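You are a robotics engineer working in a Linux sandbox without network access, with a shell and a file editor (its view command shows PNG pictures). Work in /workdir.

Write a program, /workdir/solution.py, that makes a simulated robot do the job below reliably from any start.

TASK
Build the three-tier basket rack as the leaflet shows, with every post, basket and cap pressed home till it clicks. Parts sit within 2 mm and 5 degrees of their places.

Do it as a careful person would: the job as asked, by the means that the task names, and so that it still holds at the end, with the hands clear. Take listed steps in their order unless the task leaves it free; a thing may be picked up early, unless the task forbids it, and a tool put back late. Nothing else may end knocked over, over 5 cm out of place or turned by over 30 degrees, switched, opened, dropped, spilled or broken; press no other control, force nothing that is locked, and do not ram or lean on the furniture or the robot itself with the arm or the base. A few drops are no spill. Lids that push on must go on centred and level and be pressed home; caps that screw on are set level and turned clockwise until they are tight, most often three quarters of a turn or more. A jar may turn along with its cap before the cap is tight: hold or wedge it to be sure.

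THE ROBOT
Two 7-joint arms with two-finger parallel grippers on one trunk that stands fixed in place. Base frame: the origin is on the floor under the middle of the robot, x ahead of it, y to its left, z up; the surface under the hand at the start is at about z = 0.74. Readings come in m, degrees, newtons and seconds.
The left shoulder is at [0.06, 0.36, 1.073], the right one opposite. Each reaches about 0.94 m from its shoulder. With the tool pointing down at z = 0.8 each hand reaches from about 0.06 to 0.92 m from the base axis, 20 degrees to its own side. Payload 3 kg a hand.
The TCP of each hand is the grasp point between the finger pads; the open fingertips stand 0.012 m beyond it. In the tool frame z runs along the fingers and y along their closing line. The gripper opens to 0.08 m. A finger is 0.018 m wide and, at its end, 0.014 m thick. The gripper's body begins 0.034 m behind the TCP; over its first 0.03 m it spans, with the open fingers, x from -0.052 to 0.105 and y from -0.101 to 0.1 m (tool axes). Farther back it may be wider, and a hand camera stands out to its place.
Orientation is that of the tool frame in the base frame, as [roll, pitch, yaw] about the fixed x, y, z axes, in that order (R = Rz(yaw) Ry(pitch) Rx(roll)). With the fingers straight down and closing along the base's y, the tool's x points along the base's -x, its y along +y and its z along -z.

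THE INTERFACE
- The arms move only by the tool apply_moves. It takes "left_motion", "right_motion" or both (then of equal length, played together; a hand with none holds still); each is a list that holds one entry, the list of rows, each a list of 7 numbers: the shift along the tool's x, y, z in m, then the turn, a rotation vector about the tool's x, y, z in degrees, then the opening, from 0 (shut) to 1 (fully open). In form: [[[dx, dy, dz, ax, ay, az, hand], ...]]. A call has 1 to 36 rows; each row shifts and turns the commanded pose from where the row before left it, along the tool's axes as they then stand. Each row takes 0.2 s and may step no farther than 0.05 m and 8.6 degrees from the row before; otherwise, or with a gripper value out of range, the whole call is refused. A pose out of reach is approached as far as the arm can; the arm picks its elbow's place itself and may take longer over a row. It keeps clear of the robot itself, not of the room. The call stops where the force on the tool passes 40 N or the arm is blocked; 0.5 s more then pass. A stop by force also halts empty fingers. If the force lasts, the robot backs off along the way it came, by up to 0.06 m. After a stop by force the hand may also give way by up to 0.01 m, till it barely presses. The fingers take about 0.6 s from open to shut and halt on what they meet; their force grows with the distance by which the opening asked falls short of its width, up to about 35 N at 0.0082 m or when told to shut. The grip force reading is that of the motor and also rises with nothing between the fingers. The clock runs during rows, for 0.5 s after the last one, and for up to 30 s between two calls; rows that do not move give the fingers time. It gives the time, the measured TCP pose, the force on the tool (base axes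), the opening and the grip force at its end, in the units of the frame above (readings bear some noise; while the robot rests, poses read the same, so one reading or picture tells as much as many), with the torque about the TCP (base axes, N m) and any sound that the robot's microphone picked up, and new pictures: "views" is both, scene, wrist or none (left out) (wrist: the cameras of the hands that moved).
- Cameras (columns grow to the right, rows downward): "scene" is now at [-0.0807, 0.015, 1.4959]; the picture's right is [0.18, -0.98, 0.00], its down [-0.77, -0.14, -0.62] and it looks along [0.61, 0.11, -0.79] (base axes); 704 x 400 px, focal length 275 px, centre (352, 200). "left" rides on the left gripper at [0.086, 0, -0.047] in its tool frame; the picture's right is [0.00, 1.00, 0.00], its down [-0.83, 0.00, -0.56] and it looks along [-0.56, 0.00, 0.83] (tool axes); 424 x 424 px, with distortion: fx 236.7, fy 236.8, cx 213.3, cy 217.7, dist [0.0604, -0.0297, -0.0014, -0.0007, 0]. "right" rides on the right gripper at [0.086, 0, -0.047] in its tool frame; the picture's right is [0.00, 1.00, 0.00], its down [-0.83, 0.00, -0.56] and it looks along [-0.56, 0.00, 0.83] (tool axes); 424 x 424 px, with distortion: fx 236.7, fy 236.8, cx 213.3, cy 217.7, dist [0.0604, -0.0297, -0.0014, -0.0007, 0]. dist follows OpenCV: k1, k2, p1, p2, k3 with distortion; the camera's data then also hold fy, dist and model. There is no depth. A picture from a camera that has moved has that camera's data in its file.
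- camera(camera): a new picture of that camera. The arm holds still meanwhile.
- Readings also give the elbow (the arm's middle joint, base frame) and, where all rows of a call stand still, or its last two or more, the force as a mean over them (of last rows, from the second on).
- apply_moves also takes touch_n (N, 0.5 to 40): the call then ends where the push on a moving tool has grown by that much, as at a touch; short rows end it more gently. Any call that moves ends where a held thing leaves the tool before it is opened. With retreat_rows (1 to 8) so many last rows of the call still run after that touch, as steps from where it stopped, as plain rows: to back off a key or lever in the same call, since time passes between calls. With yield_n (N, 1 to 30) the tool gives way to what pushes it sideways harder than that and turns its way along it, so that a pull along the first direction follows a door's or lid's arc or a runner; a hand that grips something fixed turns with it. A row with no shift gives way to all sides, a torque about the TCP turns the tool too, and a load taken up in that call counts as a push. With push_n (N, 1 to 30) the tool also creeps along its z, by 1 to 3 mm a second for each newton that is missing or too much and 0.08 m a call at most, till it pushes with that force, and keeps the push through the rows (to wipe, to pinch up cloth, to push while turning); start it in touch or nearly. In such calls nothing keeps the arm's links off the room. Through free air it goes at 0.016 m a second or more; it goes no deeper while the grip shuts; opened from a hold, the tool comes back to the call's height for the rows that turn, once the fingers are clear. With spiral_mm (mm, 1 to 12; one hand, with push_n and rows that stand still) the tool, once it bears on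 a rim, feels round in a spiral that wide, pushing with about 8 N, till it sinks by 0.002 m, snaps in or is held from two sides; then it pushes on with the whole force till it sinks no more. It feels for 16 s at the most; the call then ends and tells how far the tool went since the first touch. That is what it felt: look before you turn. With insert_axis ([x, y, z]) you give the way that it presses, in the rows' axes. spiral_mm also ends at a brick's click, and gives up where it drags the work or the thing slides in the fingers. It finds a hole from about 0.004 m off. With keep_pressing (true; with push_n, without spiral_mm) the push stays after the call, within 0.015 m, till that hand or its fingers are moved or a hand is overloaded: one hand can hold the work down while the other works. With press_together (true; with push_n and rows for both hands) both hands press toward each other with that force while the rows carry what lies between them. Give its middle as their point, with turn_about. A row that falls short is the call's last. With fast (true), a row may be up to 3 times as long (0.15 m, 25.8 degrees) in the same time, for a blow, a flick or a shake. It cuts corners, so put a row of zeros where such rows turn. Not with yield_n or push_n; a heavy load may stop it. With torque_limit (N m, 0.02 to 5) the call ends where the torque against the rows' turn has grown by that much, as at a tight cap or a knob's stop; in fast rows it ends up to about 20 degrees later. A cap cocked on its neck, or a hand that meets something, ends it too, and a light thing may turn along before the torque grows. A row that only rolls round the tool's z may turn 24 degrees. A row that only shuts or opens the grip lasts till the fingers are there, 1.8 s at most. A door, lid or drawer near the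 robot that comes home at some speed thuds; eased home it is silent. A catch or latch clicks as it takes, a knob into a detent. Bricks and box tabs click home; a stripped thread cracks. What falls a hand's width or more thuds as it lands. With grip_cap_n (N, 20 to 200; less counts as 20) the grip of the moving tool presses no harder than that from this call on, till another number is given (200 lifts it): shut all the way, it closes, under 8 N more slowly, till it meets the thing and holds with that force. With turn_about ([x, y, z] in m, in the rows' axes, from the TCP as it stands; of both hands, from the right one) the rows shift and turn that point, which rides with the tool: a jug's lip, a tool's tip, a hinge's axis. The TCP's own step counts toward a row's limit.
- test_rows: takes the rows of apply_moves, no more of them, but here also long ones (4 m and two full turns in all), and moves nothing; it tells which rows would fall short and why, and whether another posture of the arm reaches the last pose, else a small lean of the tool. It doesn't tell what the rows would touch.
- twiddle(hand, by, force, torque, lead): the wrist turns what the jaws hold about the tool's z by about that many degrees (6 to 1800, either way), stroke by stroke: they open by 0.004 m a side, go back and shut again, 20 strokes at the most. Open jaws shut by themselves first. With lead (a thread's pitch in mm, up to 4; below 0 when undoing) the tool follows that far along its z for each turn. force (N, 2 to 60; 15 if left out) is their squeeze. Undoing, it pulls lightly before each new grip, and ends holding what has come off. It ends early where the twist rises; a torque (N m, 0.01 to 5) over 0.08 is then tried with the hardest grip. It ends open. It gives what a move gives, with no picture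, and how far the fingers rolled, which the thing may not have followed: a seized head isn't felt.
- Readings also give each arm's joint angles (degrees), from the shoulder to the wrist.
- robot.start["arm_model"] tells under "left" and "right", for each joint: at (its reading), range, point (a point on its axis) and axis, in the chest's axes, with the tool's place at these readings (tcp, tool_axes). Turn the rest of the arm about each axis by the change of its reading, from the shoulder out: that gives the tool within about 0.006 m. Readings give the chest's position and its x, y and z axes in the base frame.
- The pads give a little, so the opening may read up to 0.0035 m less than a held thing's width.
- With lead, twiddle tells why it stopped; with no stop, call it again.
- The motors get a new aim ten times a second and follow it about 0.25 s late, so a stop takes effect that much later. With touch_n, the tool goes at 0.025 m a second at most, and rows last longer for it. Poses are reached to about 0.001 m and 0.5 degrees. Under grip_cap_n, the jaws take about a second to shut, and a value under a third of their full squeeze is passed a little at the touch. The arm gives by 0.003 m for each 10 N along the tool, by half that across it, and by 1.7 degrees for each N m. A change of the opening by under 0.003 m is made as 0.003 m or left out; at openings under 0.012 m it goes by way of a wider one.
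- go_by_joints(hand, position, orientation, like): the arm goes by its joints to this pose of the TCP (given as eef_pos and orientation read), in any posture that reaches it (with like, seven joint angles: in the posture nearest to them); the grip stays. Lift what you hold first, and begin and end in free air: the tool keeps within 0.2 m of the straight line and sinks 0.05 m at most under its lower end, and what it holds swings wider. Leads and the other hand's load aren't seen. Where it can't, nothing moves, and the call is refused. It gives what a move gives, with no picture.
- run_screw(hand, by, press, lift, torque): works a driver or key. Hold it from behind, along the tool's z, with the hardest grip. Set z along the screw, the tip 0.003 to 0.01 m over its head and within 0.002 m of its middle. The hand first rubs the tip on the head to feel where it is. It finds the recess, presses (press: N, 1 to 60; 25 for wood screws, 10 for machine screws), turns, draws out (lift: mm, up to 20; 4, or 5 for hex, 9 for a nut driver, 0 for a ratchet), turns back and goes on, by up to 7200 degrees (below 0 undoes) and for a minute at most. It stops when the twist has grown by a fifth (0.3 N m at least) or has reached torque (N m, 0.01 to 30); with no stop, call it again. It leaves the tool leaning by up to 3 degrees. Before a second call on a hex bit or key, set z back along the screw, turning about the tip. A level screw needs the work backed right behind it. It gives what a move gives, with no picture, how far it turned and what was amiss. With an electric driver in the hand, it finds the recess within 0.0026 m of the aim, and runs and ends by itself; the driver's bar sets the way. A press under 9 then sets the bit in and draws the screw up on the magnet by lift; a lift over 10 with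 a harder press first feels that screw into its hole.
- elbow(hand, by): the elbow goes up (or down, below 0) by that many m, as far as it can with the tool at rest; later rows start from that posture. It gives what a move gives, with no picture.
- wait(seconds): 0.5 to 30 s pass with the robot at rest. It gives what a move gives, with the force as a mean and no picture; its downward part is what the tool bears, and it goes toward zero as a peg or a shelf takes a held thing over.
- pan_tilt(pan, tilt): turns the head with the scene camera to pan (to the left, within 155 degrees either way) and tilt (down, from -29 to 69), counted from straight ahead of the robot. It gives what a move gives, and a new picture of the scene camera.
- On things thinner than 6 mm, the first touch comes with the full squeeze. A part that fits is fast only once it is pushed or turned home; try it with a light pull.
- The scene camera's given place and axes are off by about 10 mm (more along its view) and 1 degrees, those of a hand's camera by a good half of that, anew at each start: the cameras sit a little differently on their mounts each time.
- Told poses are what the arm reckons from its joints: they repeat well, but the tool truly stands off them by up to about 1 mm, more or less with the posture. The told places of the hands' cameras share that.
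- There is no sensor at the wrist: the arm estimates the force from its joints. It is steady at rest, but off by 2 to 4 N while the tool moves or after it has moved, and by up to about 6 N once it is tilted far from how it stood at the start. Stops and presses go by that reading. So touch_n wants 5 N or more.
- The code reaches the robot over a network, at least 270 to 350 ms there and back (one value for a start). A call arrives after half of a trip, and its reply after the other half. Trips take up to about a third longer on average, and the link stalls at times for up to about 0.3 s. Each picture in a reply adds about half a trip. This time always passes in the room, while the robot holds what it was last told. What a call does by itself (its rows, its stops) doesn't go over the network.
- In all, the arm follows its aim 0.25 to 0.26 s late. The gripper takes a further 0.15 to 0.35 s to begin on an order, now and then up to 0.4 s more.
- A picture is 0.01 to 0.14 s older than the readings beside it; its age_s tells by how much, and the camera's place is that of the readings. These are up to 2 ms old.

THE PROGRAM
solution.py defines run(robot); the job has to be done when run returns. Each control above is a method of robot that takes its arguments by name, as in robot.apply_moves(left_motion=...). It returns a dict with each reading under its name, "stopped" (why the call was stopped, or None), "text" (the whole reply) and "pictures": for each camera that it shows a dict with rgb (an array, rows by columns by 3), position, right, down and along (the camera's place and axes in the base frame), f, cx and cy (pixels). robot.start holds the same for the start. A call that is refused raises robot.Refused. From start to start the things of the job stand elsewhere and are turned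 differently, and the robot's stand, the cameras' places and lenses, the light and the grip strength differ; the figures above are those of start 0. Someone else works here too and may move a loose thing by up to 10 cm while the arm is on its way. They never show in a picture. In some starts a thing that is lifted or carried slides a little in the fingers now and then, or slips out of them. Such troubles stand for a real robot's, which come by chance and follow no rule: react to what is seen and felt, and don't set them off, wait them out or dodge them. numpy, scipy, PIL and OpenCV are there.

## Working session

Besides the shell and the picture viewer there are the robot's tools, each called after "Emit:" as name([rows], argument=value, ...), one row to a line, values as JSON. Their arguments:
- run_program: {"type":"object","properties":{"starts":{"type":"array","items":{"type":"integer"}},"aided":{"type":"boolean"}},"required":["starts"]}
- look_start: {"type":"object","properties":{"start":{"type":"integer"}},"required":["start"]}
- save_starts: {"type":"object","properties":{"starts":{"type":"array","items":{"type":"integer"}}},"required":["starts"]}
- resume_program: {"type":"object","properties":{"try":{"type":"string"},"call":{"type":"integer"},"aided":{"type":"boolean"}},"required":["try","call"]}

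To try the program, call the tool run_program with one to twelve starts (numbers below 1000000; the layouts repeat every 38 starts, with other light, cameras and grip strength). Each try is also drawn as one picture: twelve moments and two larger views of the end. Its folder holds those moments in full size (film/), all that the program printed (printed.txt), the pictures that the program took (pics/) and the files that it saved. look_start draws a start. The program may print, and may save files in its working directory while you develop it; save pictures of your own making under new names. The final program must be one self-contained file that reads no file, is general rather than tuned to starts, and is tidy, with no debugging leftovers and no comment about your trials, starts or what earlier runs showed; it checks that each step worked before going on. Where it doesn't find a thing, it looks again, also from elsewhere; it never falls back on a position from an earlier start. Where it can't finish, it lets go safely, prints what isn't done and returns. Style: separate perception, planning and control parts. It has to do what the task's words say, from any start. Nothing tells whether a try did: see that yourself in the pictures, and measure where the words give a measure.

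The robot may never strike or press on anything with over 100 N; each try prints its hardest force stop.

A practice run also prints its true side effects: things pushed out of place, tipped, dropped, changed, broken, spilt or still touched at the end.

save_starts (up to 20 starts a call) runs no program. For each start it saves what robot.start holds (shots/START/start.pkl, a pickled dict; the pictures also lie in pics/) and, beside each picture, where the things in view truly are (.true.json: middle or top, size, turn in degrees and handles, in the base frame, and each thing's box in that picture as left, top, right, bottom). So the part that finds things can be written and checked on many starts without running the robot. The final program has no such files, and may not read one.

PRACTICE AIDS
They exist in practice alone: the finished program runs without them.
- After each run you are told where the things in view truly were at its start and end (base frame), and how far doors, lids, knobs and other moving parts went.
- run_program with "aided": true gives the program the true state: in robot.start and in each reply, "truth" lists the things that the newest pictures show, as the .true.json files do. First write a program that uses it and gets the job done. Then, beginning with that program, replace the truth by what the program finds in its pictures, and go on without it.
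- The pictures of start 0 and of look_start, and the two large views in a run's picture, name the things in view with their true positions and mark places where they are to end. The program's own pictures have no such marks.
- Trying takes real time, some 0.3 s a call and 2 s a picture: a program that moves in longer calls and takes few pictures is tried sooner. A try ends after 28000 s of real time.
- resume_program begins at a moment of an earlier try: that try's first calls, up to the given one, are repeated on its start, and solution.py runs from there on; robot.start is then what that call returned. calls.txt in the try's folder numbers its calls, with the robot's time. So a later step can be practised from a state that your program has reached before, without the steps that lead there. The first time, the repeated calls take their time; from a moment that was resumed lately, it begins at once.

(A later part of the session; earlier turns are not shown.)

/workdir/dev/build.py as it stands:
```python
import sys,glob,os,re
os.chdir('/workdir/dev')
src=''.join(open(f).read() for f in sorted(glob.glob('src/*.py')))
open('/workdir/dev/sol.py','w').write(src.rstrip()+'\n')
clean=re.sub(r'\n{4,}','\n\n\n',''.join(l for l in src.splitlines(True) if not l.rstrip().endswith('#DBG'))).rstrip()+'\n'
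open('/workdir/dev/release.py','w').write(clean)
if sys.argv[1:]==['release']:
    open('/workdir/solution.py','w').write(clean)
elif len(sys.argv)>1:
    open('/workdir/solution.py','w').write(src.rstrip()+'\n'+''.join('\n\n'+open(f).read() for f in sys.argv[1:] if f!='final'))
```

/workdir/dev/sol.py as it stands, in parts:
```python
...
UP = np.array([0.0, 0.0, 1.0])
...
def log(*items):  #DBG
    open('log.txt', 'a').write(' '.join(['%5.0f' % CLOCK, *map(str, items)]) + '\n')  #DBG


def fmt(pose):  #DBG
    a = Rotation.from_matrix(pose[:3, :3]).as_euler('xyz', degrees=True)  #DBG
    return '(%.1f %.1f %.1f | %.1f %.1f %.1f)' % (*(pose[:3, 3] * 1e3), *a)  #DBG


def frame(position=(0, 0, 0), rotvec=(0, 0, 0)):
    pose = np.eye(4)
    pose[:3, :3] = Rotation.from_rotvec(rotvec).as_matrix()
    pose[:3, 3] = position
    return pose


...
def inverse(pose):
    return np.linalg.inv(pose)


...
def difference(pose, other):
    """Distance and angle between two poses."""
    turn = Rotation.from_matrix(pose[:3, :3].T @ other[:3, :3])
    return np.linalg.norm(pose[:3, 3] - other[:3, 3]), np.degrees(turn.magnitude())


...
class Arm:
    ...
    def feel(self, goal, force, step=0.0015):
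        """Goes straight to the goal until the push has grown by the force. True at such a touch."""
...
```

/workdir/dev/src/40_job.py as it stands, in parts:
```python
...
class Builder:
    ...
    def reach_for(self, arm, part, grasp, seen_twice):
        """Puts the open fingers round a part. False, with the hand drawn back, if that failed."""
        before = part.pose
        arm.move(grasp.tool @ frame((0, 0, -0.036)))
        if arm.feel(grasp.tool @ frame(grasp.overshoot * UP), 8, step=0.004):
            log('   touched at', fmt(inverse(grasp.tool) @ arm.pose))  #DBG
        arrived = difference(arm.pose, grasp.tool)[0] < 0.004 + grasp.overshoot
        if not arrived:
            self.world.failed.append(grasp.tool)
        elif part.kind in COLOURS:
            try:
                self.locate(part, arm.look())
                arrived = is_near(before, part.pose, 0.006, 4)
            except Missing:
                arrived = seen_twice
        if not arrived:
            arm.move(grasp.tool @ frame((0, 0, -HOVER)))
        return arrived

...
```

```bash
cd /workdir/dev; cat src/22_plans.py
```

```text
@dataclass
class Grasp:
    """A way to take a part, and what can be done with the part when it is held so."""
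    tool: np.ndarray
    opening: float
    width: float
    purpose: str                                        # 'fit', 'hand over' or 'set down'
    cost: float
    least_room: float = 0.003
    overshoot: float = 0.0                              # how much deeper the fingers feel for the ground
    arm: str = None
    hold: np.ndarray = None                             # the tool's pose in the part's frame
    shift: np.ndarray = None                            # where a basket that is in the way is to go


def turned_tools(part, leans, rolls=(0,), turn=0):
    """Tool orientations, at the origin, whose fingers close across the axis of a post or cap."""
    axis = part.pose[:3, 2]
    if abs(axis[2]) > 0.95:
        yaws, rolls = np.arange(-180, 180, 15), (0,)
    else:
        yaws = np.degrees(np.arctan2(axis[1], axis[0])) + turn + np.array([0, 180])
    return [(tool_pose((0, 0, 0), yaw, lean, roll), wrap(yaw), lean)
            for yaw in yaws for lean in leans for roll in rolls]


def pads_on(world, tool, point, opening):
    """The tool with the middle of its pads on the point, or as near as the ground allows."""
    tool = shifted(tool, point) @ frame((0, 0, -0.003))
    return shifted(tool, max(0.0, 0.002 - height_over_ground(world, tool, hand_boxes(opening)[:2])) * UP)


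def righting_lean(axis_in_tool):
    """The tool's lean that stands a held part's axis upright, or upside down if that is nearer."""
    return wrap(np.degrees(np.arctan2(-axis_in_tool[0], axis_in_tool[2])), 180)


def post_grasps(world, part):
    """A lying post may also be taken askew, which turns it, or by the very fingertips."""
    if tilt_of(part.pose) < 15:
        top = transform(part.pose, (POST_LENGTH - POST_GRIP) * UP)
        return [Grasp(shifted(tool, top), 0.036, WIDTHS['post'], 'fit', abs(yaw) / 90)
                for tool, yaw, _ in turned_tools(part, [0])]
    grasps = []
    for skew, roll in itertools.product((0, 20, -20, 40, -40), (0, 8, -8)):
        opening = 0.012 + (2 * POST_RADIUS + 0.018 * np.sin(np.radians(abs(skew)))) / np.cos(np.radians(skew))
        for (turned, _, lean), along in itertools.product(turned_tools(part, (0, 15, 30, 42, -18), [roll], skew),
                                                          np.arange(0.019, 0.07, 0.01) if skew else np.arange(0.004, 0.085, 0.008)):
            point = transform(part.pose, along * UP)
            deepest = pads_on(world, turned, point, opening)
            top_is_free = turned[:3, 0] @ part.pose[:3, 2] < -0.9 and 0.015 < along < 0.05 and lean <= 0 and not roll
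            for tool in (shifted(deepest, lift * UP) for lift in (0, 0.004, 0.007)):
                depth = point[2] - transform(tool, FINGERTIP * UP)[2]
                passable = top_is_free and depth > 0.001
                if depth > -0.003:
                    grasps.append(Grasp(tool, opening, WIDTHS['post'], 'hand over' if passable else 'set down',
                                        4 * (not passable) + 900 * max(0.0, 0.004 - depth) + abs(skew) / 12
                                        + abs(roll) / 4 + abs(lean) / 15 + 30 * abs(along - 0.03), least_room=0.001))
    return grasps


def cap_grasps(world, part):
    """In a cramped place, the fingers may also open less, and be set a little beside the cap's middle."""
    grasps = roomy_cap_grasps(world, part)
    return grasps + [replace(grasp, tool=grasp.tool @ frame((aside, 0, 0)), opening=grasp.width + 0.009, least_room=0.001,
                             cost=grasp.cost + 3 + 500 * abs(aside))
                     for grasp in grasps for aside in ((0, 0.004, -0.004) if abs(grasp.tool[2, 0]) < 0.2 else (0,))]


def roomy_cap_grasps(world, part):
    tilt, axis, grasps = tilt_of(part.pose), part.pose[:3, 2], []
    if tilt < 15:
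        for tool, yaw, lean in turned_tools(part, (0, 15, 30, 42, -10, -18)):
            tool = shifted(tool, transform(part.pose, CAP_GRIP * UP))
            grasps.append(Grasp(tool, 0.036, WIDTHS['cap'], 'fit' if lean == 0 else 'set down',
                                abs(yaw) / 180 + (lean != 0) * 3 + abs(lean) / 15))
        return grasps
    for tool, _, lean in turned_tools(part, (-24, -18, -9, 0, 10, 20, 30, 38, 44), (0, 8, -8)):
        seen_from_tool = tool[:3, :3].T @ axis
        needed = righting_lean(seen_from_tool)
        left_over = abs(needed - np.clip(needed, *SETTING_LEANS))
        wrong_way_up = (seen_from_tool[2] > 0) != (tilt > 110)
        cost = (9 if wrong_way_up or left_over > CAP_SLACK else left_over / 10) + abs(lean) / 60 + 4 * (tilt > 110) \
            + abs(tool_angles(tool)[2]) / 4
        grasps.append(Grasp(pads_on(world, tool, transform(part.pose, 0.017 * UP), 0.036),
                            0.036, WIDTHS['cap'], 'set down', cost))
    for skew in np.arange(-75, 91, 15) if tilt < 162 else ():
        grasps += [Grasp(pads_on(world, tool, transform(part.pose, 0.014 * UP), 0.04), 0.04, CAP_ANYHOW, 'set down',
                         14 + min(abs(skew), 90 - abs(skew)) / 15) for tool, _, _ in turned_tools(part, (0, 20, -15), turn=skew)]
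    for tool, yaw, _ in turned_tools(part, (0, 180 - tilt) if tilt < 165 else (0,)) if tilt > 110 else ():
        if tool[:3, 2] @ axis > 0.96:
            tool = shifted(tool, part.pose[:3, 3]) @ frame((0, 0, -STEM_GRIP))
            grasps.append(Grasp(tool, 0.030, WIDTHS['stem'], 'hand over', abs(yaw) / 180))
    return grasps


def divider_grasps(world, part):
    """By the tab; if it lies, by its long edges near one end, with the fingertips on the ground."""
    if tilt_of(part.pose) < 50:
        pose = part.pose if tilt_of(part.pose) > 5 else level_frame(part.pose[:3, 3], yaw_of(part.pose))
        tools = [pose @ tool_pose(DIVIDER_GRIP * UP, yaw) for yaw in (0, 180)]
        return [Grasp(tool, 0.022, WIDTHS['divider'], 'fit', abs(wrap(tool_angles(tool)[0] + 60 * np.sign(tool[1, 3]))) / 180)
                for tool in tools]
    face_up = part.pose @ frame(DIVIDER_SHOULDER / 2 * UP, (-np.sign(part.pose[2, 1]) * np.pi / 2, 0, 0))
    grasps = []
    for yaw, lean, along, leeway in itertools.product((0, 180), (0, 10, 20), (0.04, 0.032), (0.014, 0.006)):
        tool = face_up @ level_frame((0, 0, 0), yaw) @ tool_pose((along, 0, 0), 0, lean) @ frame(-FINGERTIP * UP)
        opening = DIVIDER_SHOULDER + leeway
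        lift = max(0.0, 0.001 - height_over_ground(world, tool, hand_boxes(opening)[:2]))
        if lift < 0.006:
            cost = 600 * max(0.0, lift - 0.002) + lean / 3 + (along < 0.04) + 2 * (leeway < 0.01)
            grasps.append(Grasp(shifted(tool, lift * UP), opening, DIVIDER_SHOULDER, 'hand over', cost, 0.002, lift + 0.0035))
    return grasps


def basket_grasps(world, part):
    """Near the middle of a long side: deep over its sloping wall or, in a cramped place, by its rim."""
    grasps = []
    for wall, yaw, along in itertools.product((1, -1), (0, 180), (0, 0.012, -0.012, 0.022, -0.022)):
        for lean in (0, 10, -10, 20, -20):
            by_rim = tool_pose((along, wall * RIM_MIDDLE, RIM_GRIP + abs(lean) * 5e-5), yaw, lean)
            by_wall = frame((along, wall * WALL_MIDDLE[0], WALL_MIDDLE[1]), (-wall * np.radians(WALL_SLOPE), 0, 0)) \
                @ tool_pose((0, 0, 0), yaw, lean)
            cost = abs(lean) / 12 + abs(along) * 30
            grasps += [Grasp(part.pose @ by_wall, 0.036, WIDTHS['rim'], 'fit', cost),
                       Grasp(part.pose @ by_rim, 0.032, WIDTHS['rim'], 'fit', cost + 3)]
    return grasps


def rate_grasps(world, part, arms, without=(), wanted=lambda grasp: True):
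    """The possible grasps of a part by these arms, the best first; far worse ones are left out."""
    choices = {'post': post_grasps, 'cap': cap_grasps, 'divider': divider_grasps}.get(part.kind, basket_grasps)
    points, own, rated = world.obstacles([part, *without]), part.points(), []
    points = points[np.abs(points - part.middle).max(1) < 0.45]
    near = points[np.abs(points - part.middle).max(1) < 0.16]
    for grasp in sorted(filter(wanted, choices(world, part)), key=lambda grasp: grasp.cost):
        if len(rated) > 100:
            break
        boxes, deepest = hand_boxes(grasp.opening), grasp.tool @ frame(grasp.overshoot / 2 * UP)
        if box_distance(boxes, deepest, near, 0.005) > grasp.least_room and box_distance(boxes[4:], grasp.tool, own) > 0.005:
            failures = world.failures_near(grasp.tool, 0.012, 15)
            costs = [(pose_cost(world, arm, grasp.tool, grasp.opening, points, grasp.least_room), arm) for arm in arms]
            rated += [replace(grasp, cost=grasp.cost + cost + 4 * failures, arm=arm, hold=inverse(part.pose) @ grasp.tool)
                      for cost, arm in costs if np.isfinite(cost)]
    return sorted(rated, key=lambda grasp: grasp.cost)


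def basket_placing(arm, held, target):
    """The tool pose that puts a held basket on the target, either way round, and its cost."""
    tools = [target @ level_frame((0, 0, 0), turn) @ inverse(held) for turn in (0, 180)]
    reach, tool = max(((min(reach_margin(arm, tool), reach_margin(arm, shifted(tool, 0.05 * UP))), tool)
                       for tool in tools), key=first)
    return tool, 2 * (1 - ramp(reach, 0, 0.06)) if reach > 0 else np.inf


def peeking_pose(home, load):
    """Above a basket's home and to the side, so that the camera also sees the floor below."""
    return shifted(home, PEEK_HEIGHT * UP + PEEK_SHIFT * unit(home[:3, :3] @ (load.pose[:3, 3] * [0, 1, 0])) * [1, 1, 0])


def peeking_cost(world, arm, home, load):
    """How badly a basket hangs beside the rack: over the table's edge, out of reach or against something."""
    tool = peeking_pose(home, load)
    return (3 * (1 - ramp(transform(tool, load.middle)[0] - world.front_edge, 0.04, 0.11))
            + 100 * max(0.0, -reach_margin(arm, tool)) + 8 * (clearance(arm, tool, 0.02, world.scenery, load) < 0.005))


def plan_basket_grasp(world, part, without=()):
    """The best grasp from which the basket can also be put on the rack, or None."""
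    def total_cost(grasp):
        load = Part(part.kind, inverse(grasp.tool) @ part.pose)
        home, cost = basket_placing(grasp.arm, load.pose, world.next_tier())
        return grasp.cost + cost + (peeking_cost(world, grasp.arm, home, load) if world.tiers else 0)

    cost, grasp = min(((total_cost(grasp), grasp) for grasp in rate_grasps(world, part, SIDES, without)),
                      key=first, default=(np.inf, None))
    return grasp if np.isfinite(cost) else None


def socket_reach(pose):
    """Each arm's reach margin over each socket of the finished rack, if it stands at this pose."""
    return np.array([[reach_margin(arm, tool_pose(socket + 0.28 * UP)) for arm in SIDES] for socket in transform(pose, SOCKETS)])


def well_placed(world, rack, margin=0.0):
    """Whether the rack can be finished at this pose."""
    base = at_height(rack, world.table + FOOT_HEIGHT)
    return min(socket_reach(base).max(1).min(), base[0, 3] - 0.335, 0.12 - abs(base[1, 3] - world.middle[1])) > margin


def plan_rack_place(world):
    """A place between the boards, well back from the table's edge, where the arms reach the rack and have room."""
    middle = world.middle
    tall = np.vstack([part.points() for part in world.parts('post') + world.parts('divider')] + [world.scenery])
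    baskets = np.vstack([part.points() for part in world.parts('pink') + world.parts('yellow')] + [world.scenery])
    caps = np.array([part.middle for part in world.parts('cap')]).reshape(-1, 3)
    hemmed_in = np.array([not rate_grasps(world, cap, SIDES) for cap in world.parts('cap')])
    choices = []
    for x, y in itertools.product(np.arange(max(0.35, world.front_edge + 0.105), 0.78, 0.015),
                                  middle[1] + np.arange(-0.04, 0.041, 0.01)):
        pose = level_frame((x, y, world.table + FOOT_HEIGHT), 90)
        reach = socket_reach(pose)
        to_caps, to_baskets = footprint_distance(pose, caps), footprint_distance(pose, baskets).min(initial=1.0)
        cost = (40 * np.maximum(0.03 - reach.max(1), 0).sum() + 600 * max(0.0, 0.015 - reach.max(1).min())
                + 0.3 * (reach < 0).sum()
                + 100 * max(0.0, world.board_depth(transform(pose, BASKET_CORNERS)).max() + 0.015)
                + 40 * max(0.0, 0.09 - footprint_distance(pose, tall).min(initial=1.0))
                + 100 * max(0.0, 0.03 - to_baskets) + 100 * (to_baskets < 0.012)
                + 0.7 * (to_caps < CAP_ROOM).sum() + 200 * np.maximum(0.06 - to_caps, 0) @ hemmed_in
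                + 5 * abs(y - middle[1]) + abs(x - 0.5) + 20 * max(0.0, 0.42 - x)
                + 40 * max(0.0, world.front_edge + 0.24 - x))
        choices.append((cost, pose))
    log('site cost', min(choice[0] for choice in choices))  #DBG
    return min(choices, key=first)[1]


def shift_cost(world, basket, shift):
    awkward = world.in_rack(basket) * (40 * abs(shift[1]) + 4 * (not well_placed(world, shifted(basket.pose, shift))))
    return SHIFT_COST + 20 * np.linalg.norm(shift) + awkward


def free_shifts(world, basket):
    """Level shifts, the best first, that take a basket or the rack past everything to a clear place."""
    others = world.with_shift(basket, FAR_AWAY).obstacles()
    others = others[footprint_distance(basket.pose, others) < 0.35]
    tall = others[others[:, 2] > world.table + SHIFT_HEIGHT - 0.005]
    leeway = min(0.008, footprint_distance(basket.pose, tall).min(initial=1.0) - 0.001)

    def is_free(shift):
        pose = shifted(basket.pose, shift)
        floor = transform(pose, block((*-FLOOR_HALF, 0), (*FLOOR_HALF, 0), 0.04))
        depth = world.board_depth(floor)
        return (footprint_distance(pose, others).min(initial=1.0) > 0.012 and floor[:, 0].min() > world.front_edge + 0.02
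                and ((depth > -0.02) | (map_values(world.bare, floor) > 0.5)).all()
                and not (world.in_rack(basket) and world.board_depth(transform(pose, BASKET_CORNERS)).max() > -0.008)
                and all(footprint_distance(shifted(basket.pose, u * shift), tall).min(initial=1.0) > leeway
                        for u in (0.2, 0.4, 0.6, 0.8)))

    return sorted(filter(is_free, plane_grid((-0.2, -0.2), (0.2, 0.2), 0.02).reshape(-1, 3)),
                  key=lambda shift: shift_cost(world, basket, shift))


def plan_shift(world, basket, shifts):
    """The grasp for the first of these shifts of a basket or the rack that an arm can do, or None."""
    grasps = rate_grasps(world, basket, SIDES) if shifts else []
    around = world.with_shift(basket, FAR_AWAY).obstacles()
    for shift in shifts[:30]:
        after = world.with_shift(basket, shift)
        points = after.obstacles([basket])
        for grasp in grasps[:20]:
            if np.isfinite(pose_cost(after, grasp.arm, shifted(grasp.tool, shift), grasp.opening, points)) \
                    and all(clearance(grasp.arm, shifted(grasp.tool, u * shift + SHIFT_HEIGHT * UP), grasp.opening, around) > 0.003
< truncated lines 253-387 >
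...rn min(pairs, key=first)[1:] if pairs else None


def hiding_places(world):
    """Spots that pictures from high above show badly: in the baskets, and under their rims."""
    nooks = [(0, 0, 0), (0, 0.07, 0), (0, -0.07, 0), (0.112, 0, 0), (-0.112, 0, 0)]
    return [point for basket in world.baskets()[::-1] for point in world.on_ground(transform(basket.pose, nooks))]


def free_ground(world, kind):
    """A map of the distance to the nearest spot that is not flat and bare, or is too near the edge or the rack."""
    grid = plane_grid(MAP_LOW, MAP_HIGH, MAP_STEP, world.table)
    depth, x = world.board_depth(grid), grid[..., 0]
    off_rack = CAP_ROOM - 0.012 if kind == 'cap' and world.tiers < 3 else 0.025
    free = ((depth > 0.002) | (depth < -0.002) & world.bare) & (world.front_edge + 0.015 < x) & (x < world.back_edge)
    for place in (world.rack, world.rack if well_placed(world, world.rack) else world.site):
        free &= footprint_distance(place, grid) > off_rack
    cells = np.round((world.obstacles()[:, :2] - MAP_LOW) / MAP_STEP).astype(int)
    free[tuple(np.clip(cells, 0, np.array(free.shape) - 1).T)] = False
    return ndimage.distance_transform_edt(free) * MAP_STEP


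def clear_spots(world, free, arm, next_arms):
    """Spots on which the arm could put its load for one of the next arms, each with a cost, the best first."""
    spots = plane_grid(MAP_LOW, MAP_HIGH, 0.015, world.table).reshape(-1, 3)
    spots = spots[map_values(free, spots) > 0.025]

    def margin(name, spot):
        aside = spot[1] - world.middle[1]
        return min(reach_margin(name, tool_pose(spot + 0.05 * UP)), WORK_WIDTH - 0.13 - abs(aside),
                   MOST_ACROSS - 0.01 + SIDES[name] * aside)

    reach = np.array([min(margin(arm, spot), max(margin(other, spot) for other in next_arms)) for spot in spots])
    room = cKDTree(world.obstacles()[:, :2]).query(spots[:, :2])[0]
    costs = (3 * (1 - ramp(room, 0.03, 0.09)) + 3 * (1 - ramp(reach, 0, 0.1))
             + 2 * (1 - ramp(spots[:, 0] - world.front_edge, 0.045, 0.1))
             + 3 * (1 - ramp(footprint_distance(world.rack, spots), 0.05, 0.2))
             + 3 * np.linalg.norm((spots - world.rack[:3, 3])[:, :2], axis=1))
    return sorted(zip(costs[reach > 0], spots[reach > 0]), key=first)


def setting_leans(load):
    """The tool's leans, the best first, at which a held post or cap comes to stand or, at last, to lie."""
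    axis = load.pose[:3, 2]
    if abs(axis[1]) > 0.5:
        return [0.0]
    righting = righting_lean(axis)
    most = np.clip(righting, *SETTING_LEANS if load.kind == 'cap' else (-15, 15))
    leans = [lean for lean in most - np.sign(most) * np.array([0, 2, 4, 8, 16])
             if abs(righting - lean) < (CAP_SLACK + 4 if load.kind == 'cap' else 3)]
    return leans + [np.clip(wrap(righting + 90, 180), -20, 42)]


def settled(world, part):
    """A cap that was let go nearly upright or nearly upside down, once it has come to rest."""
    if part.kind != 'cap' or abs(part.pose[2, 2]) < 0.9:
        return part
    middle = world.on_ground(part.middle) + MIDDLES['cap']
    return Part('cap', centred('cap', middle, np.sign(part.pose[2, 2]) * UP))


def easy_to_take(world, part, arms):
    """Whether one of the arms has a good grasp of a part, even if it lies and rolls round a little."""
    for turn in (0,) if abs(part.pose[2, 2]) > 0.9 else (0, 20, -20):
        rolled = Part(part.kind, level_frame(part.middle, turn) @ frame(-part.middle) @ part.pose)
        if not any(grasp.cost < 6 for grasp in rate_grasps(world, rolled, arms, wanted=lambda grasp: grasp.cost < 2.9)):
            return False
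    return True


def plan_setting_down(world, arm, load):
    """A tool pose that puts the load, upright if it can, on a clear spot from where it can be fitted."""
    points, free = world.obstacles(), free_ground(world, load.kind)
    next_arms = fitting_arms(world, load.kind) or list(SIDES)
    spots = clear_spots(world, free, arm, next_arms) or clear_spots(world, free, arm, [arm])
    for lean in setting_leans(load):
        choices = []
        for tried, (spot_cost, spot) in enumerate(spots[:300]):
            if tried >= 25 and choices:
                break
            for yaw in np.arange(-180, 180, 30):
                tool = tool_pose((0, 0, 0), yaw, lean)
                body = transform(tool, np.vstack(load.bodies()))
                tool = shifted(tool, np.r_[spot[:2] - transform(tool, load.middle)[:2], world.ground(spot) - body[:, 2].min()])
                room = map_values(free, transform(tool, load.points())).min()
                cost = pose_cost(world, arm, tool, 0.036, points, least_room=0.008) if room > 0.008 else np.inf
                if np.isfinite(cost):
                    may_roll = (3 * abs((tool @ load.pose)[1, 2]) + 3 * (1 - ramp(room, 0.008, 0.03))) * (load.kind == 'post')
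                    cost += spot_cost + may_roll + 3 * world.failures_near(tool, 0.04, 40)
                    choices.append((cost + abs(wrap(yaw + 45 * SIDES[arm])) / 180, tool))
        choices.sort(key=first)
        for _, tool in choices[:20] + choices[20::3]:
            if easy_to_take(world, settled(world, Part(load.kind, tool @ load.pose)), next_arms):
                return tool
        if choices:
            return choices[0][1]
    return None


def plan_lift(world, arm, tool, load):
    """Waypoints that lift a load that was just gripped, drawing it out first if it lies under a rim."""
    if load.kind in COLOURS or abs((tool @ load.pose)[2, 2]) > 0.7:
        return [shifted(tool, (SHIFT_HEIGHT if load.kind in COLOURS else 0.025) * UP)]
    points = world.obstacles()
    overhead = points[points[:, 2] > transform(tool, load.points())[:, 2].max() + 0.005]
    shifts = [np.zeros(3)] + [reach * np.array([np.cos(a), np.sin(a), 0])
                              for reach in (0.02, 0.04) for a in np.arange(8) * np.pi / 4]
    shift = max(shifts, key=lambda shift: min(0.003, clearance(arm, shifted(tool, shift + 0.025 * UP), 0.016, overhead, load))
                - 0.01 * np.linalg.norm(shift))
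    return [shifted(tool, shift + height * UP) for height in (0.004, 0.025)]


def plan_hand_over(world, giver, taker, load):
    """Tool poses of both hands, low over the rack, with the top of the giver's load pointing at the taker.

    A divider that is held by its edges is first stood on end, and taken by that end from above.
    """
    side, points, (x, y) = SIDES[giver], world.obstacles(), world.rack[:2, 3]
    if load.kind == 'divider' and abs(load.pose[1, 2]) > 0.7:
        offer = tool_pose((np.clip(x, 0.48, 0.6), y, 0), 90 * side, 90)
        divider = offer @ load.pose
        end = np.sign(divider[2, 0])
        take = divider @ frame((0.05 * end, 0, 0.012), (0, end * np.pi / 2, 0)) @ tool_pose((0, 0, 0), 90 + 90 * end)
    else:
        take = tool_pose((max(0.48, x), y - 0.02 * side, 0), -90 * side, 90)
        offers = [take @ STANDARD_HOLDS[load.kind] @ level_frame((0, 0, 0), turn) @ inverse(load.pose)
                  for turn in np.arange(0, 360, 180 if load.kind == 'divider' else 2)]
        offer = max(offers, key=lambda tool: tool[2, 0] - tool[2, 2])
    for z in world.table + np.arange(0.22, 0.42, 0.01):
        if all(clearance(arm, shifted(tool, z * UP) @ frame((0, 0, -back)), 0.04, points, held) > 0.028
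               for arm, tool, held in ((giver, offer, load), (taker, take, None)) for back in (0, 0.12)):
            break
    return shifted(offer, z * UP), shifted(take, z * UP)


def fitting_arms(world, kind):
    """The arms that reach an open place for this kind of part; both, if its turn has not come."""
    if kind != world.next_kind() or kind in COLOURS:
        return list(SIDES)
    return [arm for arm in SIDES if np.isfinite(best_place(world, arm, kind, STANDARD_HOLDS[kind])[0])]


def plan_grasp(world, part):
    """The grasp that brings a part nearest to being fitted, or None."""
    if part.kind in COLOURS:
        return plan_basket_grasp(world, part)
    grasps = rate_grasps(world, part, SIDES)
    if part.kind == world.next_kind():
        costs = {arm: best_place(world, arm, part.kind, STANDARD_HOLDS[part.kind])[0] for arm in SIDES}
        grasps = [replace(grasp, cost=grasp.cost + min(10, costs[grasp.arm] if grasp.purpose == 'fit' else 10))
                  for grasp in grasps]
    return min(grasps, key=lambda grasp: grasp.cost, default=None)


def follow_grasp(world, part, planned):
    """The grasp nearest to the planned one for the part's renewed pose; None if that is far off."""
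    def wanted(grasp):
        return is_near(grasp.tool, planned.tool, 0.025, 12) \
            and (part.kind not in COLOURS or is_near(inverse(part.pose) @ grasp.tool, planned.hold, 0.001, 1))

    return min(rate_grasps(world, part, [planned.arm], wanted=wanted), default=None,
               key=lambda grasp: np.dot(difference(grasp.tool, planned.tool), (1, 0.002))
               + 0.002 * grasp.cost * (part.kind == 'post'))


def choose_part(world, kind):
    """The loose part to take next: an easy one, but first those that are in the way of later steps."""
    for part in world.loose:
        failures = sum(np.linalg.norm(tool[:3, 3] - part.middle) < 0.04 for tool in world.failed)
        if world.in_a_basket(part) or (in_the_way(world, part) and failures < 3 and plan_grasp(world, part)):
            return part
    parts = world.parts(kind)
    if kind in COLOURS:
        return next(iter(parts), None)
    ahead = [plan_basket_grasp(world, basket, parts) for basket in world.parts('pink')]

    def cost(part):
        grasp = plan_grasp(world, part)
        aloofness = sum(8 * min(0.3, np.linalg.norm(part.middle - later.tool[:3, 3])) for later in ahead if later)
        aloofness += 50 * min(0.15, footprint_distance(world.rack, part.middle)) * (world.tiers == 1)
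        return (grasp.cost if grasp else 50) + aloofness

    return min(parts, key=cost, default=None)


def in_the_way(world, part):
    """Whether a cap, or a post that has strayed from its holder, will be hard to get at once the rack has grown."""
    to_rack = footprint_distance(world.rack, part.middle)
    if part.kind == 'cap':
        return world.tiers < 3 and to_rack < CAP_ROOM
    return part.kind == 'post' == world.next_kind() and to_rack < 0.16 \
        and np.linalg.norm(world.holders - part.pose[:3, 3], axis=1).min() > 0.012


def ready_to_fit(world, load):
    """Whether it is a held part's turn, and it hangs upright under the hand."""
    return load.kind == world.next_kind() and tilt_of(load.pose) > (135 if load.kind in COLOURS else 160)


def between_the_pads(load):
    """A gripped part's pose in the tool frame, once the flat pads have lined it up."""
    if load.kind in COLOURS:
        return load.pose
    if load.kind == 'divider':
        across = load.pose[:3, np.abs(load.pose[1, :3]).argmax()]
        pose = frame(rotvec=np.cross(across, (0, np.sign(across[1]), 0))) @ load.pose
        return shifted(pose, -transform(pose, DIVIDER_SHOULDER / 2 * UP) * [0, 1, 0])
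    axis = load.pose[:3, 2]
    lined_up = unit(axis * [1, abs(axis[1]) > 0.8, 1])
    return centred(load.kind, (load.middle + (load.middle @ axis) * (lined_up - axis)) * [1, 0, 1], lined_up)


def refit(world, load, place, tool):
    """The tool pose nearest to the given one at which the load is home."""
    seat = world.seat(load.kind, place)
    turn = yaw_of(inverse(seat) @ tool @ load.pose)
    if load.kind == 'divider':
        turn -= wrap(turn, 180)
    return seat @ level_frame((0, 0, 0), turn) @ inverse(load.pose)


def likeliest_offset(misses):
    """Where to feel for a socket next, from where it was seen, after these offsets have missed it."""
    grid = plane_grid((-0.006, -0.006), (0.006, 0.006), 0.0002)
    belief = (1 + (np.linalg.norm(grid, axis=2) / 0.0018) ** 2) ** -3
    for miss in misses:
        belief *= 0.05 + ramp(np.linalg.norm(grid[..., :2] - miss, axis=2), 0.0005, 0.001)
    return grid.reshape(-1, 3)[blur(belief, 2.5).argmax()]


def off_slot(world, slot, pose):
    """How far to the side of its slots the worse end of a divider is."""
    ends = transform(inverse(world.seat('divider', slot)) @ pose, [(0.055, 0, 0.025), (-0.055, 0, 0.025)])
    return np.abs(ends[:, 1]).max()


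def plan_pressing(world, arms):
    """The first arm that can press on the top basket's floor, and its tool pose at the touch."""
    point = transform(world.rack, (FLOOR_HALF_THICKNESS + FINGERTIP) * UP)
    tool = tool_pose(point, wrap(yaw_of(world.rack) + 90, 180))
    return next((arm for arm in arms if reach_margin(arm, shifted(tool, 0.05 * UP)) > 0.02),
                max(arms, key=lambda arm: reach_margin(arm, tool))), tool


def rack_overviews(world, tool):
    """Poses higher up and to the sides, from which to look for a rack that has gone out of sight."""
    height = min(tool[2, 3] + 0.1, world.table + 0.42)
    return [shifted(at_height(tool, height), shift) for shift in ((0, 0, 0), (-0.08, 0.1, 0), (-0.08, -0.1, 0))]


def parking_pose(world, arm):
    y = world.middle[1] + 0.46 * SIDES[arm] if world.boards else 0.4 * SIDES[arm]
    return tool_pose((0.42, y, world.table + 0.38))


def easy_joints(arm, pose):
    """Rough joint angles, with the elbow straight up, for a pose like the parking pose."""
    x, y = pose[:2, 3] - SHOULDERS[arm][:2]
    inward = -SIDES[arm] * np.degrees(np.arctan2(y, x))
    return [inward, -35.0, 0.0, 144.0, 0.0, 70.0, inward]


def opening_view(world, arm, attempt):
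    """A tool pose that overlooks one side of the table; each attempt takes another."""
    x, y = ((0.52, 0.2), (0.36, 0.28), (0.6, 0.42))[attempt % 3]
    return tool_pose((x, y * SIDES[arm], world.table + 0.38))


def work_area(world, views):
    """The point between the two dividers' places, or None if nothing was found to go by."""
    if world.boards:
        return world.middle[:2]
    found = [rough_basket(views, colour, world.table) for colour in COLOURS[1:]]
    found = [pose[:2, 3] for pose in found if pose is not None]
    if not found:
        return None
    x, y = np.mean(found, 0)
    return np.array([x - 0.21, y if len(found) == 2 else y - 0.3 * np.sign(y)])


def survey_views(world, arm, area, attempt):
    """Tool poses high over one side of the work area, a little different at each attempt."""
    offset = (0.03, 0.0, -0.03)[attempt % 3]
    return [tool_pose((max(0.3, area[0] + x + offset), area[1] + (y + offset) * SIDES[arm], world.table + 0.38), 0, lean)
            for x, y, lean in ((-0.04, 0.47, 10), (0.15, 0.4, 0), (-0.06, 0.28, 10), (-0.04, 0.08, 10), (0.15, 0.12, 0))]


def calibration_views(arm, basket):
    """Tool poses that look at a basket from different sides."""
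    return [within_reach(arm, tool_pose(basket[:3, 3], yaw * SIDES[arm], lean) @ frame((0, 0, -0.17)))
            for yaw, lean in ((40, 15), (0, 0), (-45, 25), (-90, 0), (-120, 25), (-165, 10))]
```

```bash
cd /workdir/dev; ./pe <<'EOF'
sub('40_job.py',"""        if arm.feel(grasp.tool @ frame(grasp.overshoot * UP), 8, step=0.004):
            log('   touched at', fmt(inverse(grasp.tool) @ arm.pose))  #DBG
""","""        arm.feel(grasp.tool @ frame(grasp.overshoot * UP), 8, step=0.004)
        if difference(arm.pose, grasp.tool)[0] > 0.0015: log('   touched at', fmt(inverse(grasp.tool) @ arm.pose))  #DBG
""",1)
EOF
python3 build.py; python3 lint.py; cat /tmp/dry.out
```

```text
unused []
unused local basket_outlines {'count'}
unused local basket_grasps {'world'}
2954 lines; 28 over 120; max 137
0 left 0 sim 607 aside 1 ho 2 raised 0 rim 1 room 0.004 left t=168 pink | reach -0.063 right t=437 cap []
1 left 0 sim 563 aside 0 ho 0 raised 0 rim 0 room -0.005 left t=177 pink | reach -0.008 left t=179 pink []
2 left 0 sim 555 aside 0 ho 0 raised 0 rim 0  []
3 left 0 sim 574 aside 1 ho 0 raised 0 rim 1  []
4 left 0 sim 681 aside 4 ho 0 raised 0 rim 0 reach 0.004 right t=633 divider []
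5 left 0 sim 570 aside 0 ho 0 raised 0 rim 0  []
```

```bash
cd /workdir/dev; ps aux | grep "dry.py" | head; awk 'length>120 {print FILENAME":"FNR": "$0}' src/*.py | grep -v "#DBG"
```

```text
agent    15263  0.0  0.1   5260  4220 ?        S    15:28   0:00 /bin/bash ./py -W ignore dry.py
agent    15509  0.0  0.0   4320  2652 ?        S    15:29   0:00 grep dry.py
src/05_world.py:131:         return sum(other.kind == part.kind and np.linalg.norm(other.middle - part.middle) < 0.003 for other in self.doubted)
src/12_parts.py:54:     return np.linalg.norm(sample_pixels(view.colour, pixels + step) - sample_pixels(view.colour, pixels - step), axis=-1)
src/12_parts.py:59:     return np.maximum(sample_pixels(view.grey, pixels - 2 * normals) - sample_pixels(view.grey, pixels + 2 * normals), 0)
src/13_survey.py:65:         return cv2.morphologyEx(image, cv2.MORPH_OPEN, cv2.getStructuringElement(cv2.MORPH_ELLIPSE, (2 * radius + 1,) * 2))
src/13_survey.py:154:         fits = [(*best_shift(self.views, 'post', frame(point), 0.006, 0.002, 0.025), enough) for point, enough in places]
src/22_plans.py:48:                                                           np.arange(0.019, 0.07, 0.01) if skew else np.arange(0.004, 0.085, 0.008)):
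src/22_plans.py:65:     return grasps + [replace(grasp, tool=grasp.tool @ frame((aside, 0, 0)), opening=grasp.width + 0.009, least_room=0.001,
src/22_plans.py:89:                          14 + min(abs(skew), 90 - abs(skew)) / 15) for tool, _, _ in turned_tools(part, (0, 20, -15), turn=skew)]
src/22_plans.py:102:         return [Grasp(tool, 0.022, WIDTHS['divider'], 'fit', abs(wrap(tool_angles(tool)[0] + 60 * np.sign(tool[1, 3]))) / 180)
src/22_plans.py:112:             grasps.append(Grasp(shifted(tool, lift * UP), opening, DIVIDER_SHOULDER, 'hand over', cost, 0.002, lift + 0.0035))
src/22_plans.py:140:         if box_distance(boxes, deepest, near, 0.005) > grasp.least_room and box_distance(boxes[4:], grasp.tool, own) > 0.005:
src/22_plans.py:143:             rated += [replace(grasp, cost=grasp.cost + cost + 4 * failures, arm=arm, hold=inverse(part.pose) @ grasp.tool)
src/22_plans.py:158:     return shifted(home, PEEK_HEIGHT * UP + PEEK_SHIFT * unit(home[:3, :3] @ (load.pose[:3, 3] * [0, 1, 0])) * [1, 1, 0])
src/22_plans.py:182:     return np.array([[reach_margin(arm, tool_pose(socket + 0.28 * UP)) for arm in SIDES] for socket in transform(pose, SOCKETS)])
src/22_plans.py:233:         return (footprint_distance(pose, others).min(initial=1.0) > 0.012 and floor[:, 0].min() > world.front_edge + 0.02
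src/22_plans.py:252:                     and all(clearance(grasp.arm, shifted(grasp.tool, u * shift + SHIFT_HEIGHT * UP), grasp.opening, around) > 0.003
src/22_plans.py:275:                 choices.append((wanted.cost + sum(shift_cost(world, basket, options[0]) for basket, options in moves), moves))
src/22_plans.py:319:         strain, arm, tool = min(((sum(pose_cost(world, arm, shifted(tool, u * shift), 0.0, points, 0.001) for u in (0, 0.5, 1))
src/22_plans.py:320:                                   + abs(tool_angles(tool)[0]) / 180 + 200 * np.linalg.norm(tool[:3, 3] - top), arm, tool)
src/22_plans.py:332:     grasp = plan_shift(world, top, [shift for shift in free_shifts(world, top) if well_placed(world, shifted(world.rack, shift), 0.015)])
src/22_plans.py:470:                 tool = shifted(tool, np.r_[spot[:2] - transform(tool, load.middle)[:2], world.ground(spot) - body[:, 2].min()])
src/22_plans.py:474:                     may_roll = (3 * abs((tool @ load.pose)[1, 2]) + 3 * (1 - ramp(room, 0.008, 0.03))) * (load.kind == 'post')
src/22_plans.py:494:     shift = max(shifts, key=lambda shift: min(0.003, clearance(arm, shifted(tool, shift + 0.025 * UP), 0.016, overhead, load))
src/22_plans.py:670:     return [tool_pose((max(0.3, area[0] + x + offset), area[1] + (y + offset) * SIDES[arm], world.table + 0.38), 0, lean)
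src/22_plans.py:671:             for x, y, lean in ((-0.04, 0.47, 10), (0.15, 0.4, 0), (-0.06, 0.28, 10), (-0.04, 0.08, 10), (0.15, 0.12, 0))]
src/30_arm.py:50:         return np.array([[*move[:3, 3], *Rotation.from_matrix(move[:3, :3]).as_rotvec(degrees=True), self.opening / FULL_GAP]
src/30_arm.py:171:         if not self.send([at_height(start, z + 0.0005 * row) @ frame(rotvec=np.radians(2) * np.sin(row * np.pi / 3) * UP)
src/40_job.py:367:         may_topple = tilt_of(part.pose) > 4 if part.kind == 'cap' else part.kind == 'divider' and tool is not arm.taken_at
```

```bash
cd /workdir/dev; sed -n 253,388p src/22_plans.py; sed -n 128,133p src/05_world.py; sed -n 50,60p src/12_parts.py; sed -n 62,67p src/13_survey.py; sed -n 150,157p src/13_survey.py; sed -n 46,53p src/30_arm.py; sed -n 166,176p src/30_arm.py; grep -n "def basket_outlines" -A14 src/*.py
```

```text
                            for u in (0.25, 0.5, 0.75)):
                return replace(grasp, shift=shift)
    return None


def plan_room(world, part):
    """A basket or the rack, and a shift of it that is worth it to get at a part; or None."""
    cost_to_beat = min((grasp.cost for grasp in rate_grasps(world, part, SIDES)), default=np.inf)
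    near = [basket for basket in world.baskets() if basket.kind != part.kind and not lies_in(basket, part)
            and footprint_distance(basket.pose, part.points()).min() < 0.12 and cost_to_beat > SHIFT_COST + 2]
    shifts, bulks = ({basket: make(world, basket) for basket in near} for make in (free_shifts, World.bulk))

    def helpful(basket, wanted):
        return list(itertools.islice((shift for shift in shifts[basket] if clearance(
            wanted.arm, wanted.tool, wanted.opening, bulks[basket] + shift) > 0.012), 6))

    choices = []
    for blockers in [*itertools.combinations(near, 1), *itertools.combinations(near, 2)]:
        cleared = functools.reduce(lambda before, basket: before.with_shift(basket, FAR_AWAY), blockers, world)
        for wanted in rate_grasps(cleared, part, SIDES)[::8]:
            moves = [(basket, helpful(basket, wanted)) for basket in blockers]
            if all(options and np.linalg.norm(options[0]) > 0.01 for _, options in moves):
                choices.append((wanted.cost + sum(shift_cost(world, basket, options[0]) for basket, options in moves), moves))
    for cost, moves in sorted(choices, key=first):
        plans = [cost < cost_to_beat and plan_shift(world, *move) for move in moves]
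        if all(plans):
            return moves[0][0], plans[0].shift
    return None


def plan_drag(world, part):
    """An arm, its tool pose on top of a part, and a shift to where that is easier to grasp; or None.

    That is for a lying divider, and for a post or cap that cannot be grasped at all.
    """
    flat = part.kind == 'divider'
    body, points = part.points(), world.obstacles([part])
    points = points[np.abs(points - part.middle).max(1) < 0.45]
    kerbs = points[np.abs(points[:, 2] - body[:, 2].min() - 0.012) < 0.01]
    half_size = np.ptp(POINTS[part.kind], axis=0) / 2 + [0, flat, 0]

    def room(shift):
        local = transform(inverse(shifted(part.pose, shift)), kerbs) - MIDDLES[part.kind]
        return np.minimum((np.abs(local) - half_size).max(1), 0.01)

    def is_free(shift):
        way = np.outer((0.25, 0.5, 0.75, 1), shift)
        over_ground = body[:, 2] - world.ground(body + way[:, None])
        return all((room(step) > room(np.zeros(3)) - 0.001).all() for step in way) \
            and -0.003 < over_ground.min() and over_ground.max() < 0.03 \
            and (part.middle + shift)[0] > world.front_edge + 0.015

    def cost_after(shift):
        grasps = rate_grasps(world, Part(part.kind, shifted(part.pose, shift)), SIDES, [part])
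        failures = sum(np.linalg.norm(tool[:3, 3] - part.middle - shift) < 0.05 for tool in world.failed)
        overhang = ramp(world.front_edge - (body + shift)[:, 0].min(), -0.015, 0.015) * shift.any()
        return grasps[0].cost + 2 * failures + 10 * np.linalg.norm(shift) + 6 * overhang if grasps else np.inf

    cost_to_beat = cost_after(np.zeros(3)) - 2.5
    if cost_to_beat < (0 if flat else np.inf):
        return None
    reach, step = (0.12, 0.012) if flat else (0.04, 0.02)
    shifts = filter(is_free, plane_grid((-reach, -reach), (reach, reach), step).reshape(-1, 3))
    top = part.middle + (FINGERTIP + (not flat) * half_size[0]) * UP
    for cost, shift in sorted(((cost_after(shift), shift) for shift in shifts), key=first)[:20]:
        tools = [tool_pose(top + ahead * shift, yaw) for yaw in np.arange(-180, 180, 30) for ahead in (0, 0.12)]
        strain, arm, tool = min(((sum(pose_cost(world, arm, shifted(tool, u * shift), 0.0, points, 0.001) for u in (0, 0.5, 1))
                                  + abs(tool_angles(tool)[0]) / 180 + 200 * np.linalg.norm(tool[:3, 3] - top), arm, tool)
                                 for arm in SIDES for tool in tools), key=first)
        if cost < cost_to_beat and np.isfinite(strain):
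            return arm, tool, shift
    return None


def plan_rack_return(world):
    """A shift that brings a badly placed rack to where it can be finished, or None."""
    if not world.tiers or well_placed(world, world.rack):
        return None
    top = world.baskets()[-1]
    grasp = plan_shift(world, top, [shift for shift in free_shifts(world, top) if well_placed(world, shifted(world.rack, shift), 0.015)])
    return grasp and (top, grasp.shift)


def plan_fitting(world, arm, kind, held, place):
    """The tool pose at which a held part is home, with the camera over the basket: (cost, pose)."""
    seat = world.seat(kind, place)
    inward = -20 * np.sign(seat[1, 3] - world.rack[1, 3])
    choices = []
    for turn in (0, 180) if kind == 'divider' else np.arange(0, 360, 10):
        tool = seat @ level_frame((0, 0, 0), turn) @ inverse(held)
        reach = min(reach_margin(arm, tool), reach_margin(arm, shifted(tool, 0.04 * UP)))
        cost = abs(wrap(tool_angles(tool)[0] - inward)) / 90 + 1 - ramp(reach, 0, 0.03)
        choices.append((cost if reach > 0 else np.inf, tool))
    return min(choices, key=first)


def best_place(world, arm, kind, held):
    """The open socket or slot that this arm should fill next, and its cost: own side first."""
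    choices = [(np.inf, None)]
    for place in world.open_places(kind):
        x, y = world.seat(kind, place)[:2, 3] - world.rack[:2, 3]
        cost = plan_fitting(world, arm, kind, held, place)[0]
        own_side = y * SIDES[arm] > 0
        choices.append((0.1 * cost - x if own_side else cost + 5 + x, place))
    return min(choices, key=first)


def facing_view(divider):
    """An arm, and its tool pose for a look at the face of a standing divider."""
    arm = max(SIDES, key=lambda arm: SIDES[arm] * divider.middle[1])
    return arm, tool_pose(divider.pose[:3, 3] + 0.125 * UP, wrap(yaw_of(divider.pose) + 90, 180))


def plan_inspection(world, spot):
    """An arm and two tool poses from which it sees a spot unhidden, or None."""
    target = spot + MIDDLES['cap']
    points = world.obstacles()
    points = points[np.abs(points - target).max(1) < 0.45]
    screens = cKDTree(points[points[:, 2] > spot[2] + 0.027])
    least_height = 0.11 if 'post' in world.missing() else 0.09
    stands = [(0.02, least_height), (0.02, 0.13), (-0.04, 0.13), (0.07, 0.13), (0.12, 0.13), (0.05, 0.2), (0.05, 0.27)]
    choices = []
    for arm, yaw, (ahead, above) in itertools.product(SIDES, np.arange(-180, 180, 20), stands):
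        tool = tool_pose(target, yaw) @ frame((ahead, 0, -above))
        cost = pose_cost(world, arm, tool, 0.06, points, least_room=0.01)
        if np.isfinite(cost):
            sight_line = target + np.outer(np.linspace(-0.12, 1, 30), transform(tool, CAMERA_PLACE) - target)
            hidden = 1 - ramp(screens.query(sight_line)[0].min(), 0.005, 0.025)
            floor_behind = sight_line[0, 0] - 0.02 < world.front_edge
            failures = world.failures_near(tool, 0.03, 30)
            choices.append((cost + 4 * hidden + 2 * floor_behind + 2 * failures + 8 * above + abs(yaw) / 300
                            + 10 * abs(ahead - 0.02), arm, yaw, tool))
    pairs = [(one[0] + other[0], one[1], [one[3], other[3]]) for one, other in itertools.combinations(choices, 2)
             if one[1] == other[1] and 55 < abs(wrap(one[2] - other[2])) < 125]
    return min(pairs, key=first)[1:] if pairs else None


    def times_doubted(self, part):
        """How often a closer look has failed to bear out such a part in this very place."""
        return sum(other.kind == part.kind and np.linalg.norm(other.middle - part.middle) < 0.003 for other in self.doubted)

    def known_at(self, point):


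def change_across(view, pixels, step):
    """How much the colour differs between a step before and a step beyond each pixel."""
    return np.linalg.norm(sample_pixels(view.colour, pixels + step) - sample_pixels(view.colour, pixels - step), axis=-1)


def end_of_grey(view, pixels, normals):
    """How surely grey ends at these pixels: the sign of a part that rests on wood."""
    return np.maximum(sample_pixels(view.grey, pixels - 2 * normals) - sample_pixels(view.grey, pixels + 2 * normals), 0)

    """A mask of what is pale and about as broad as a small part, if it lies at the height z."""
    def opened(image, width):
        radius = int(np.clip(0.42 * width * view.focal[0] / (view.position[2] - z), 1, 50))
        return cv2.morphologyEx(image, cv2.MORPH_OPEN, cv2.getStructuringElement(cv2.MORPH_ELLIPSE, (2 * radius + 1,) * 2))

    pale = opened(blur(view.pale, 0.6), 0.009)
        """The posts in their holders and, on better evidence, those that stand elsewhere."""
        found = [map_point(cell, self.table + BOARD_HEIGHT) for cell in peaks(self.post_map(), 17, 0.25)]
        places = [(point, 0.33) for point in holders] + \
                 [(point, 0.46) for point in found if np.linalg.norm(holders - point, axis=1).min() > 0.02]
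        fits = [(*best_shift(self.views, 'post', frame(point), 0.006, 0.002, 0.025), enough) for point, enough in places]
        log('   posts', [round(float(fit[0]), 2) for fit in fits])  #DBG
        return [pose for quality, pose, enough in fits if quality > enough]

        return View(self.robot.camera(camera=self.name)['pictures'][self.name], self)

    def rows(self, poses):
        moves = [inverse(before) @ after for before, after in zip([self.aim, *poses], poses)]
        return np.array([[*move[:3, 3], *Rotation.from_matrix(move[:3, :3]).as_rotvec(degrees=True), self.opening / FULL_GAP]
                         for move in moves])

    def would_fall_short(self, poses):
                   for shift, yaw in zip(shifts, turn * np.sin(2 * angles / 3))])

    def rock_down(self, z, force):
        """Lowers a held plate to the height z, turning it to and fro so that it finds its way."""
        start, rows = self.aim, np.arange(max(6, int((self.aim[2, 3] - z) / 0.0005)))[::-1]
        if not self.send([at_height(start, z + 0.0005 * row) @ frame(rotvec=np.radians(2) * np.sin(row * np.pi / 3) * UP)
                          for row in rows], touch_n=force):
            self.send([at_height(start, self.aim[2, 3])])

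    def wait(self, seconds):
        self.read(self.robot.wait(seconds=seconds))
src/11_basket.py:30:def basket_outlines(view, colour, floor_z):
src/11_basket.py-31-    """Rough poses of coloured patches that have a basket's outline, as (quality, pose)."""
src/11_basket.py-32-    labels, count = ndimage.label(basket_mask(view, colour))
src/11_basket.py-33-    found = []
src/11_basket.py-34-    for label in np.flatnonzero(np.bincount(labels.ravel(), minlength=2)[1:] > 1200) + 1:
src/11_basket.py-35-        mask = (labels == label).astype(np.float32)
src/11_basket.py-36-        points = view.on_plane(np.argwhere(mask)[::7, ::-1], floor_z + 0.035)
src/11_basket.py-37-        (x, y), sides, angle = cv2.minAreaRect(points[:, :2].astype(np.float32) * 1000)
src/11_basket.py-38-        if not 100 < max(sides) < 340:
src/11_basket.py-39-            continue
src/11_basket.py-40-
src/11_basket.py-41-        def place(values):
src/11_basket.py-42-            return level_frame((values[0] / 500, values[1] / 500, floor_z), values[2])
src/11_basket.py-43-
src/11_basket.py-44-        starts = [np.array([x / 2, y / 2, angle + turn]) for turn in (0, 90)]
```

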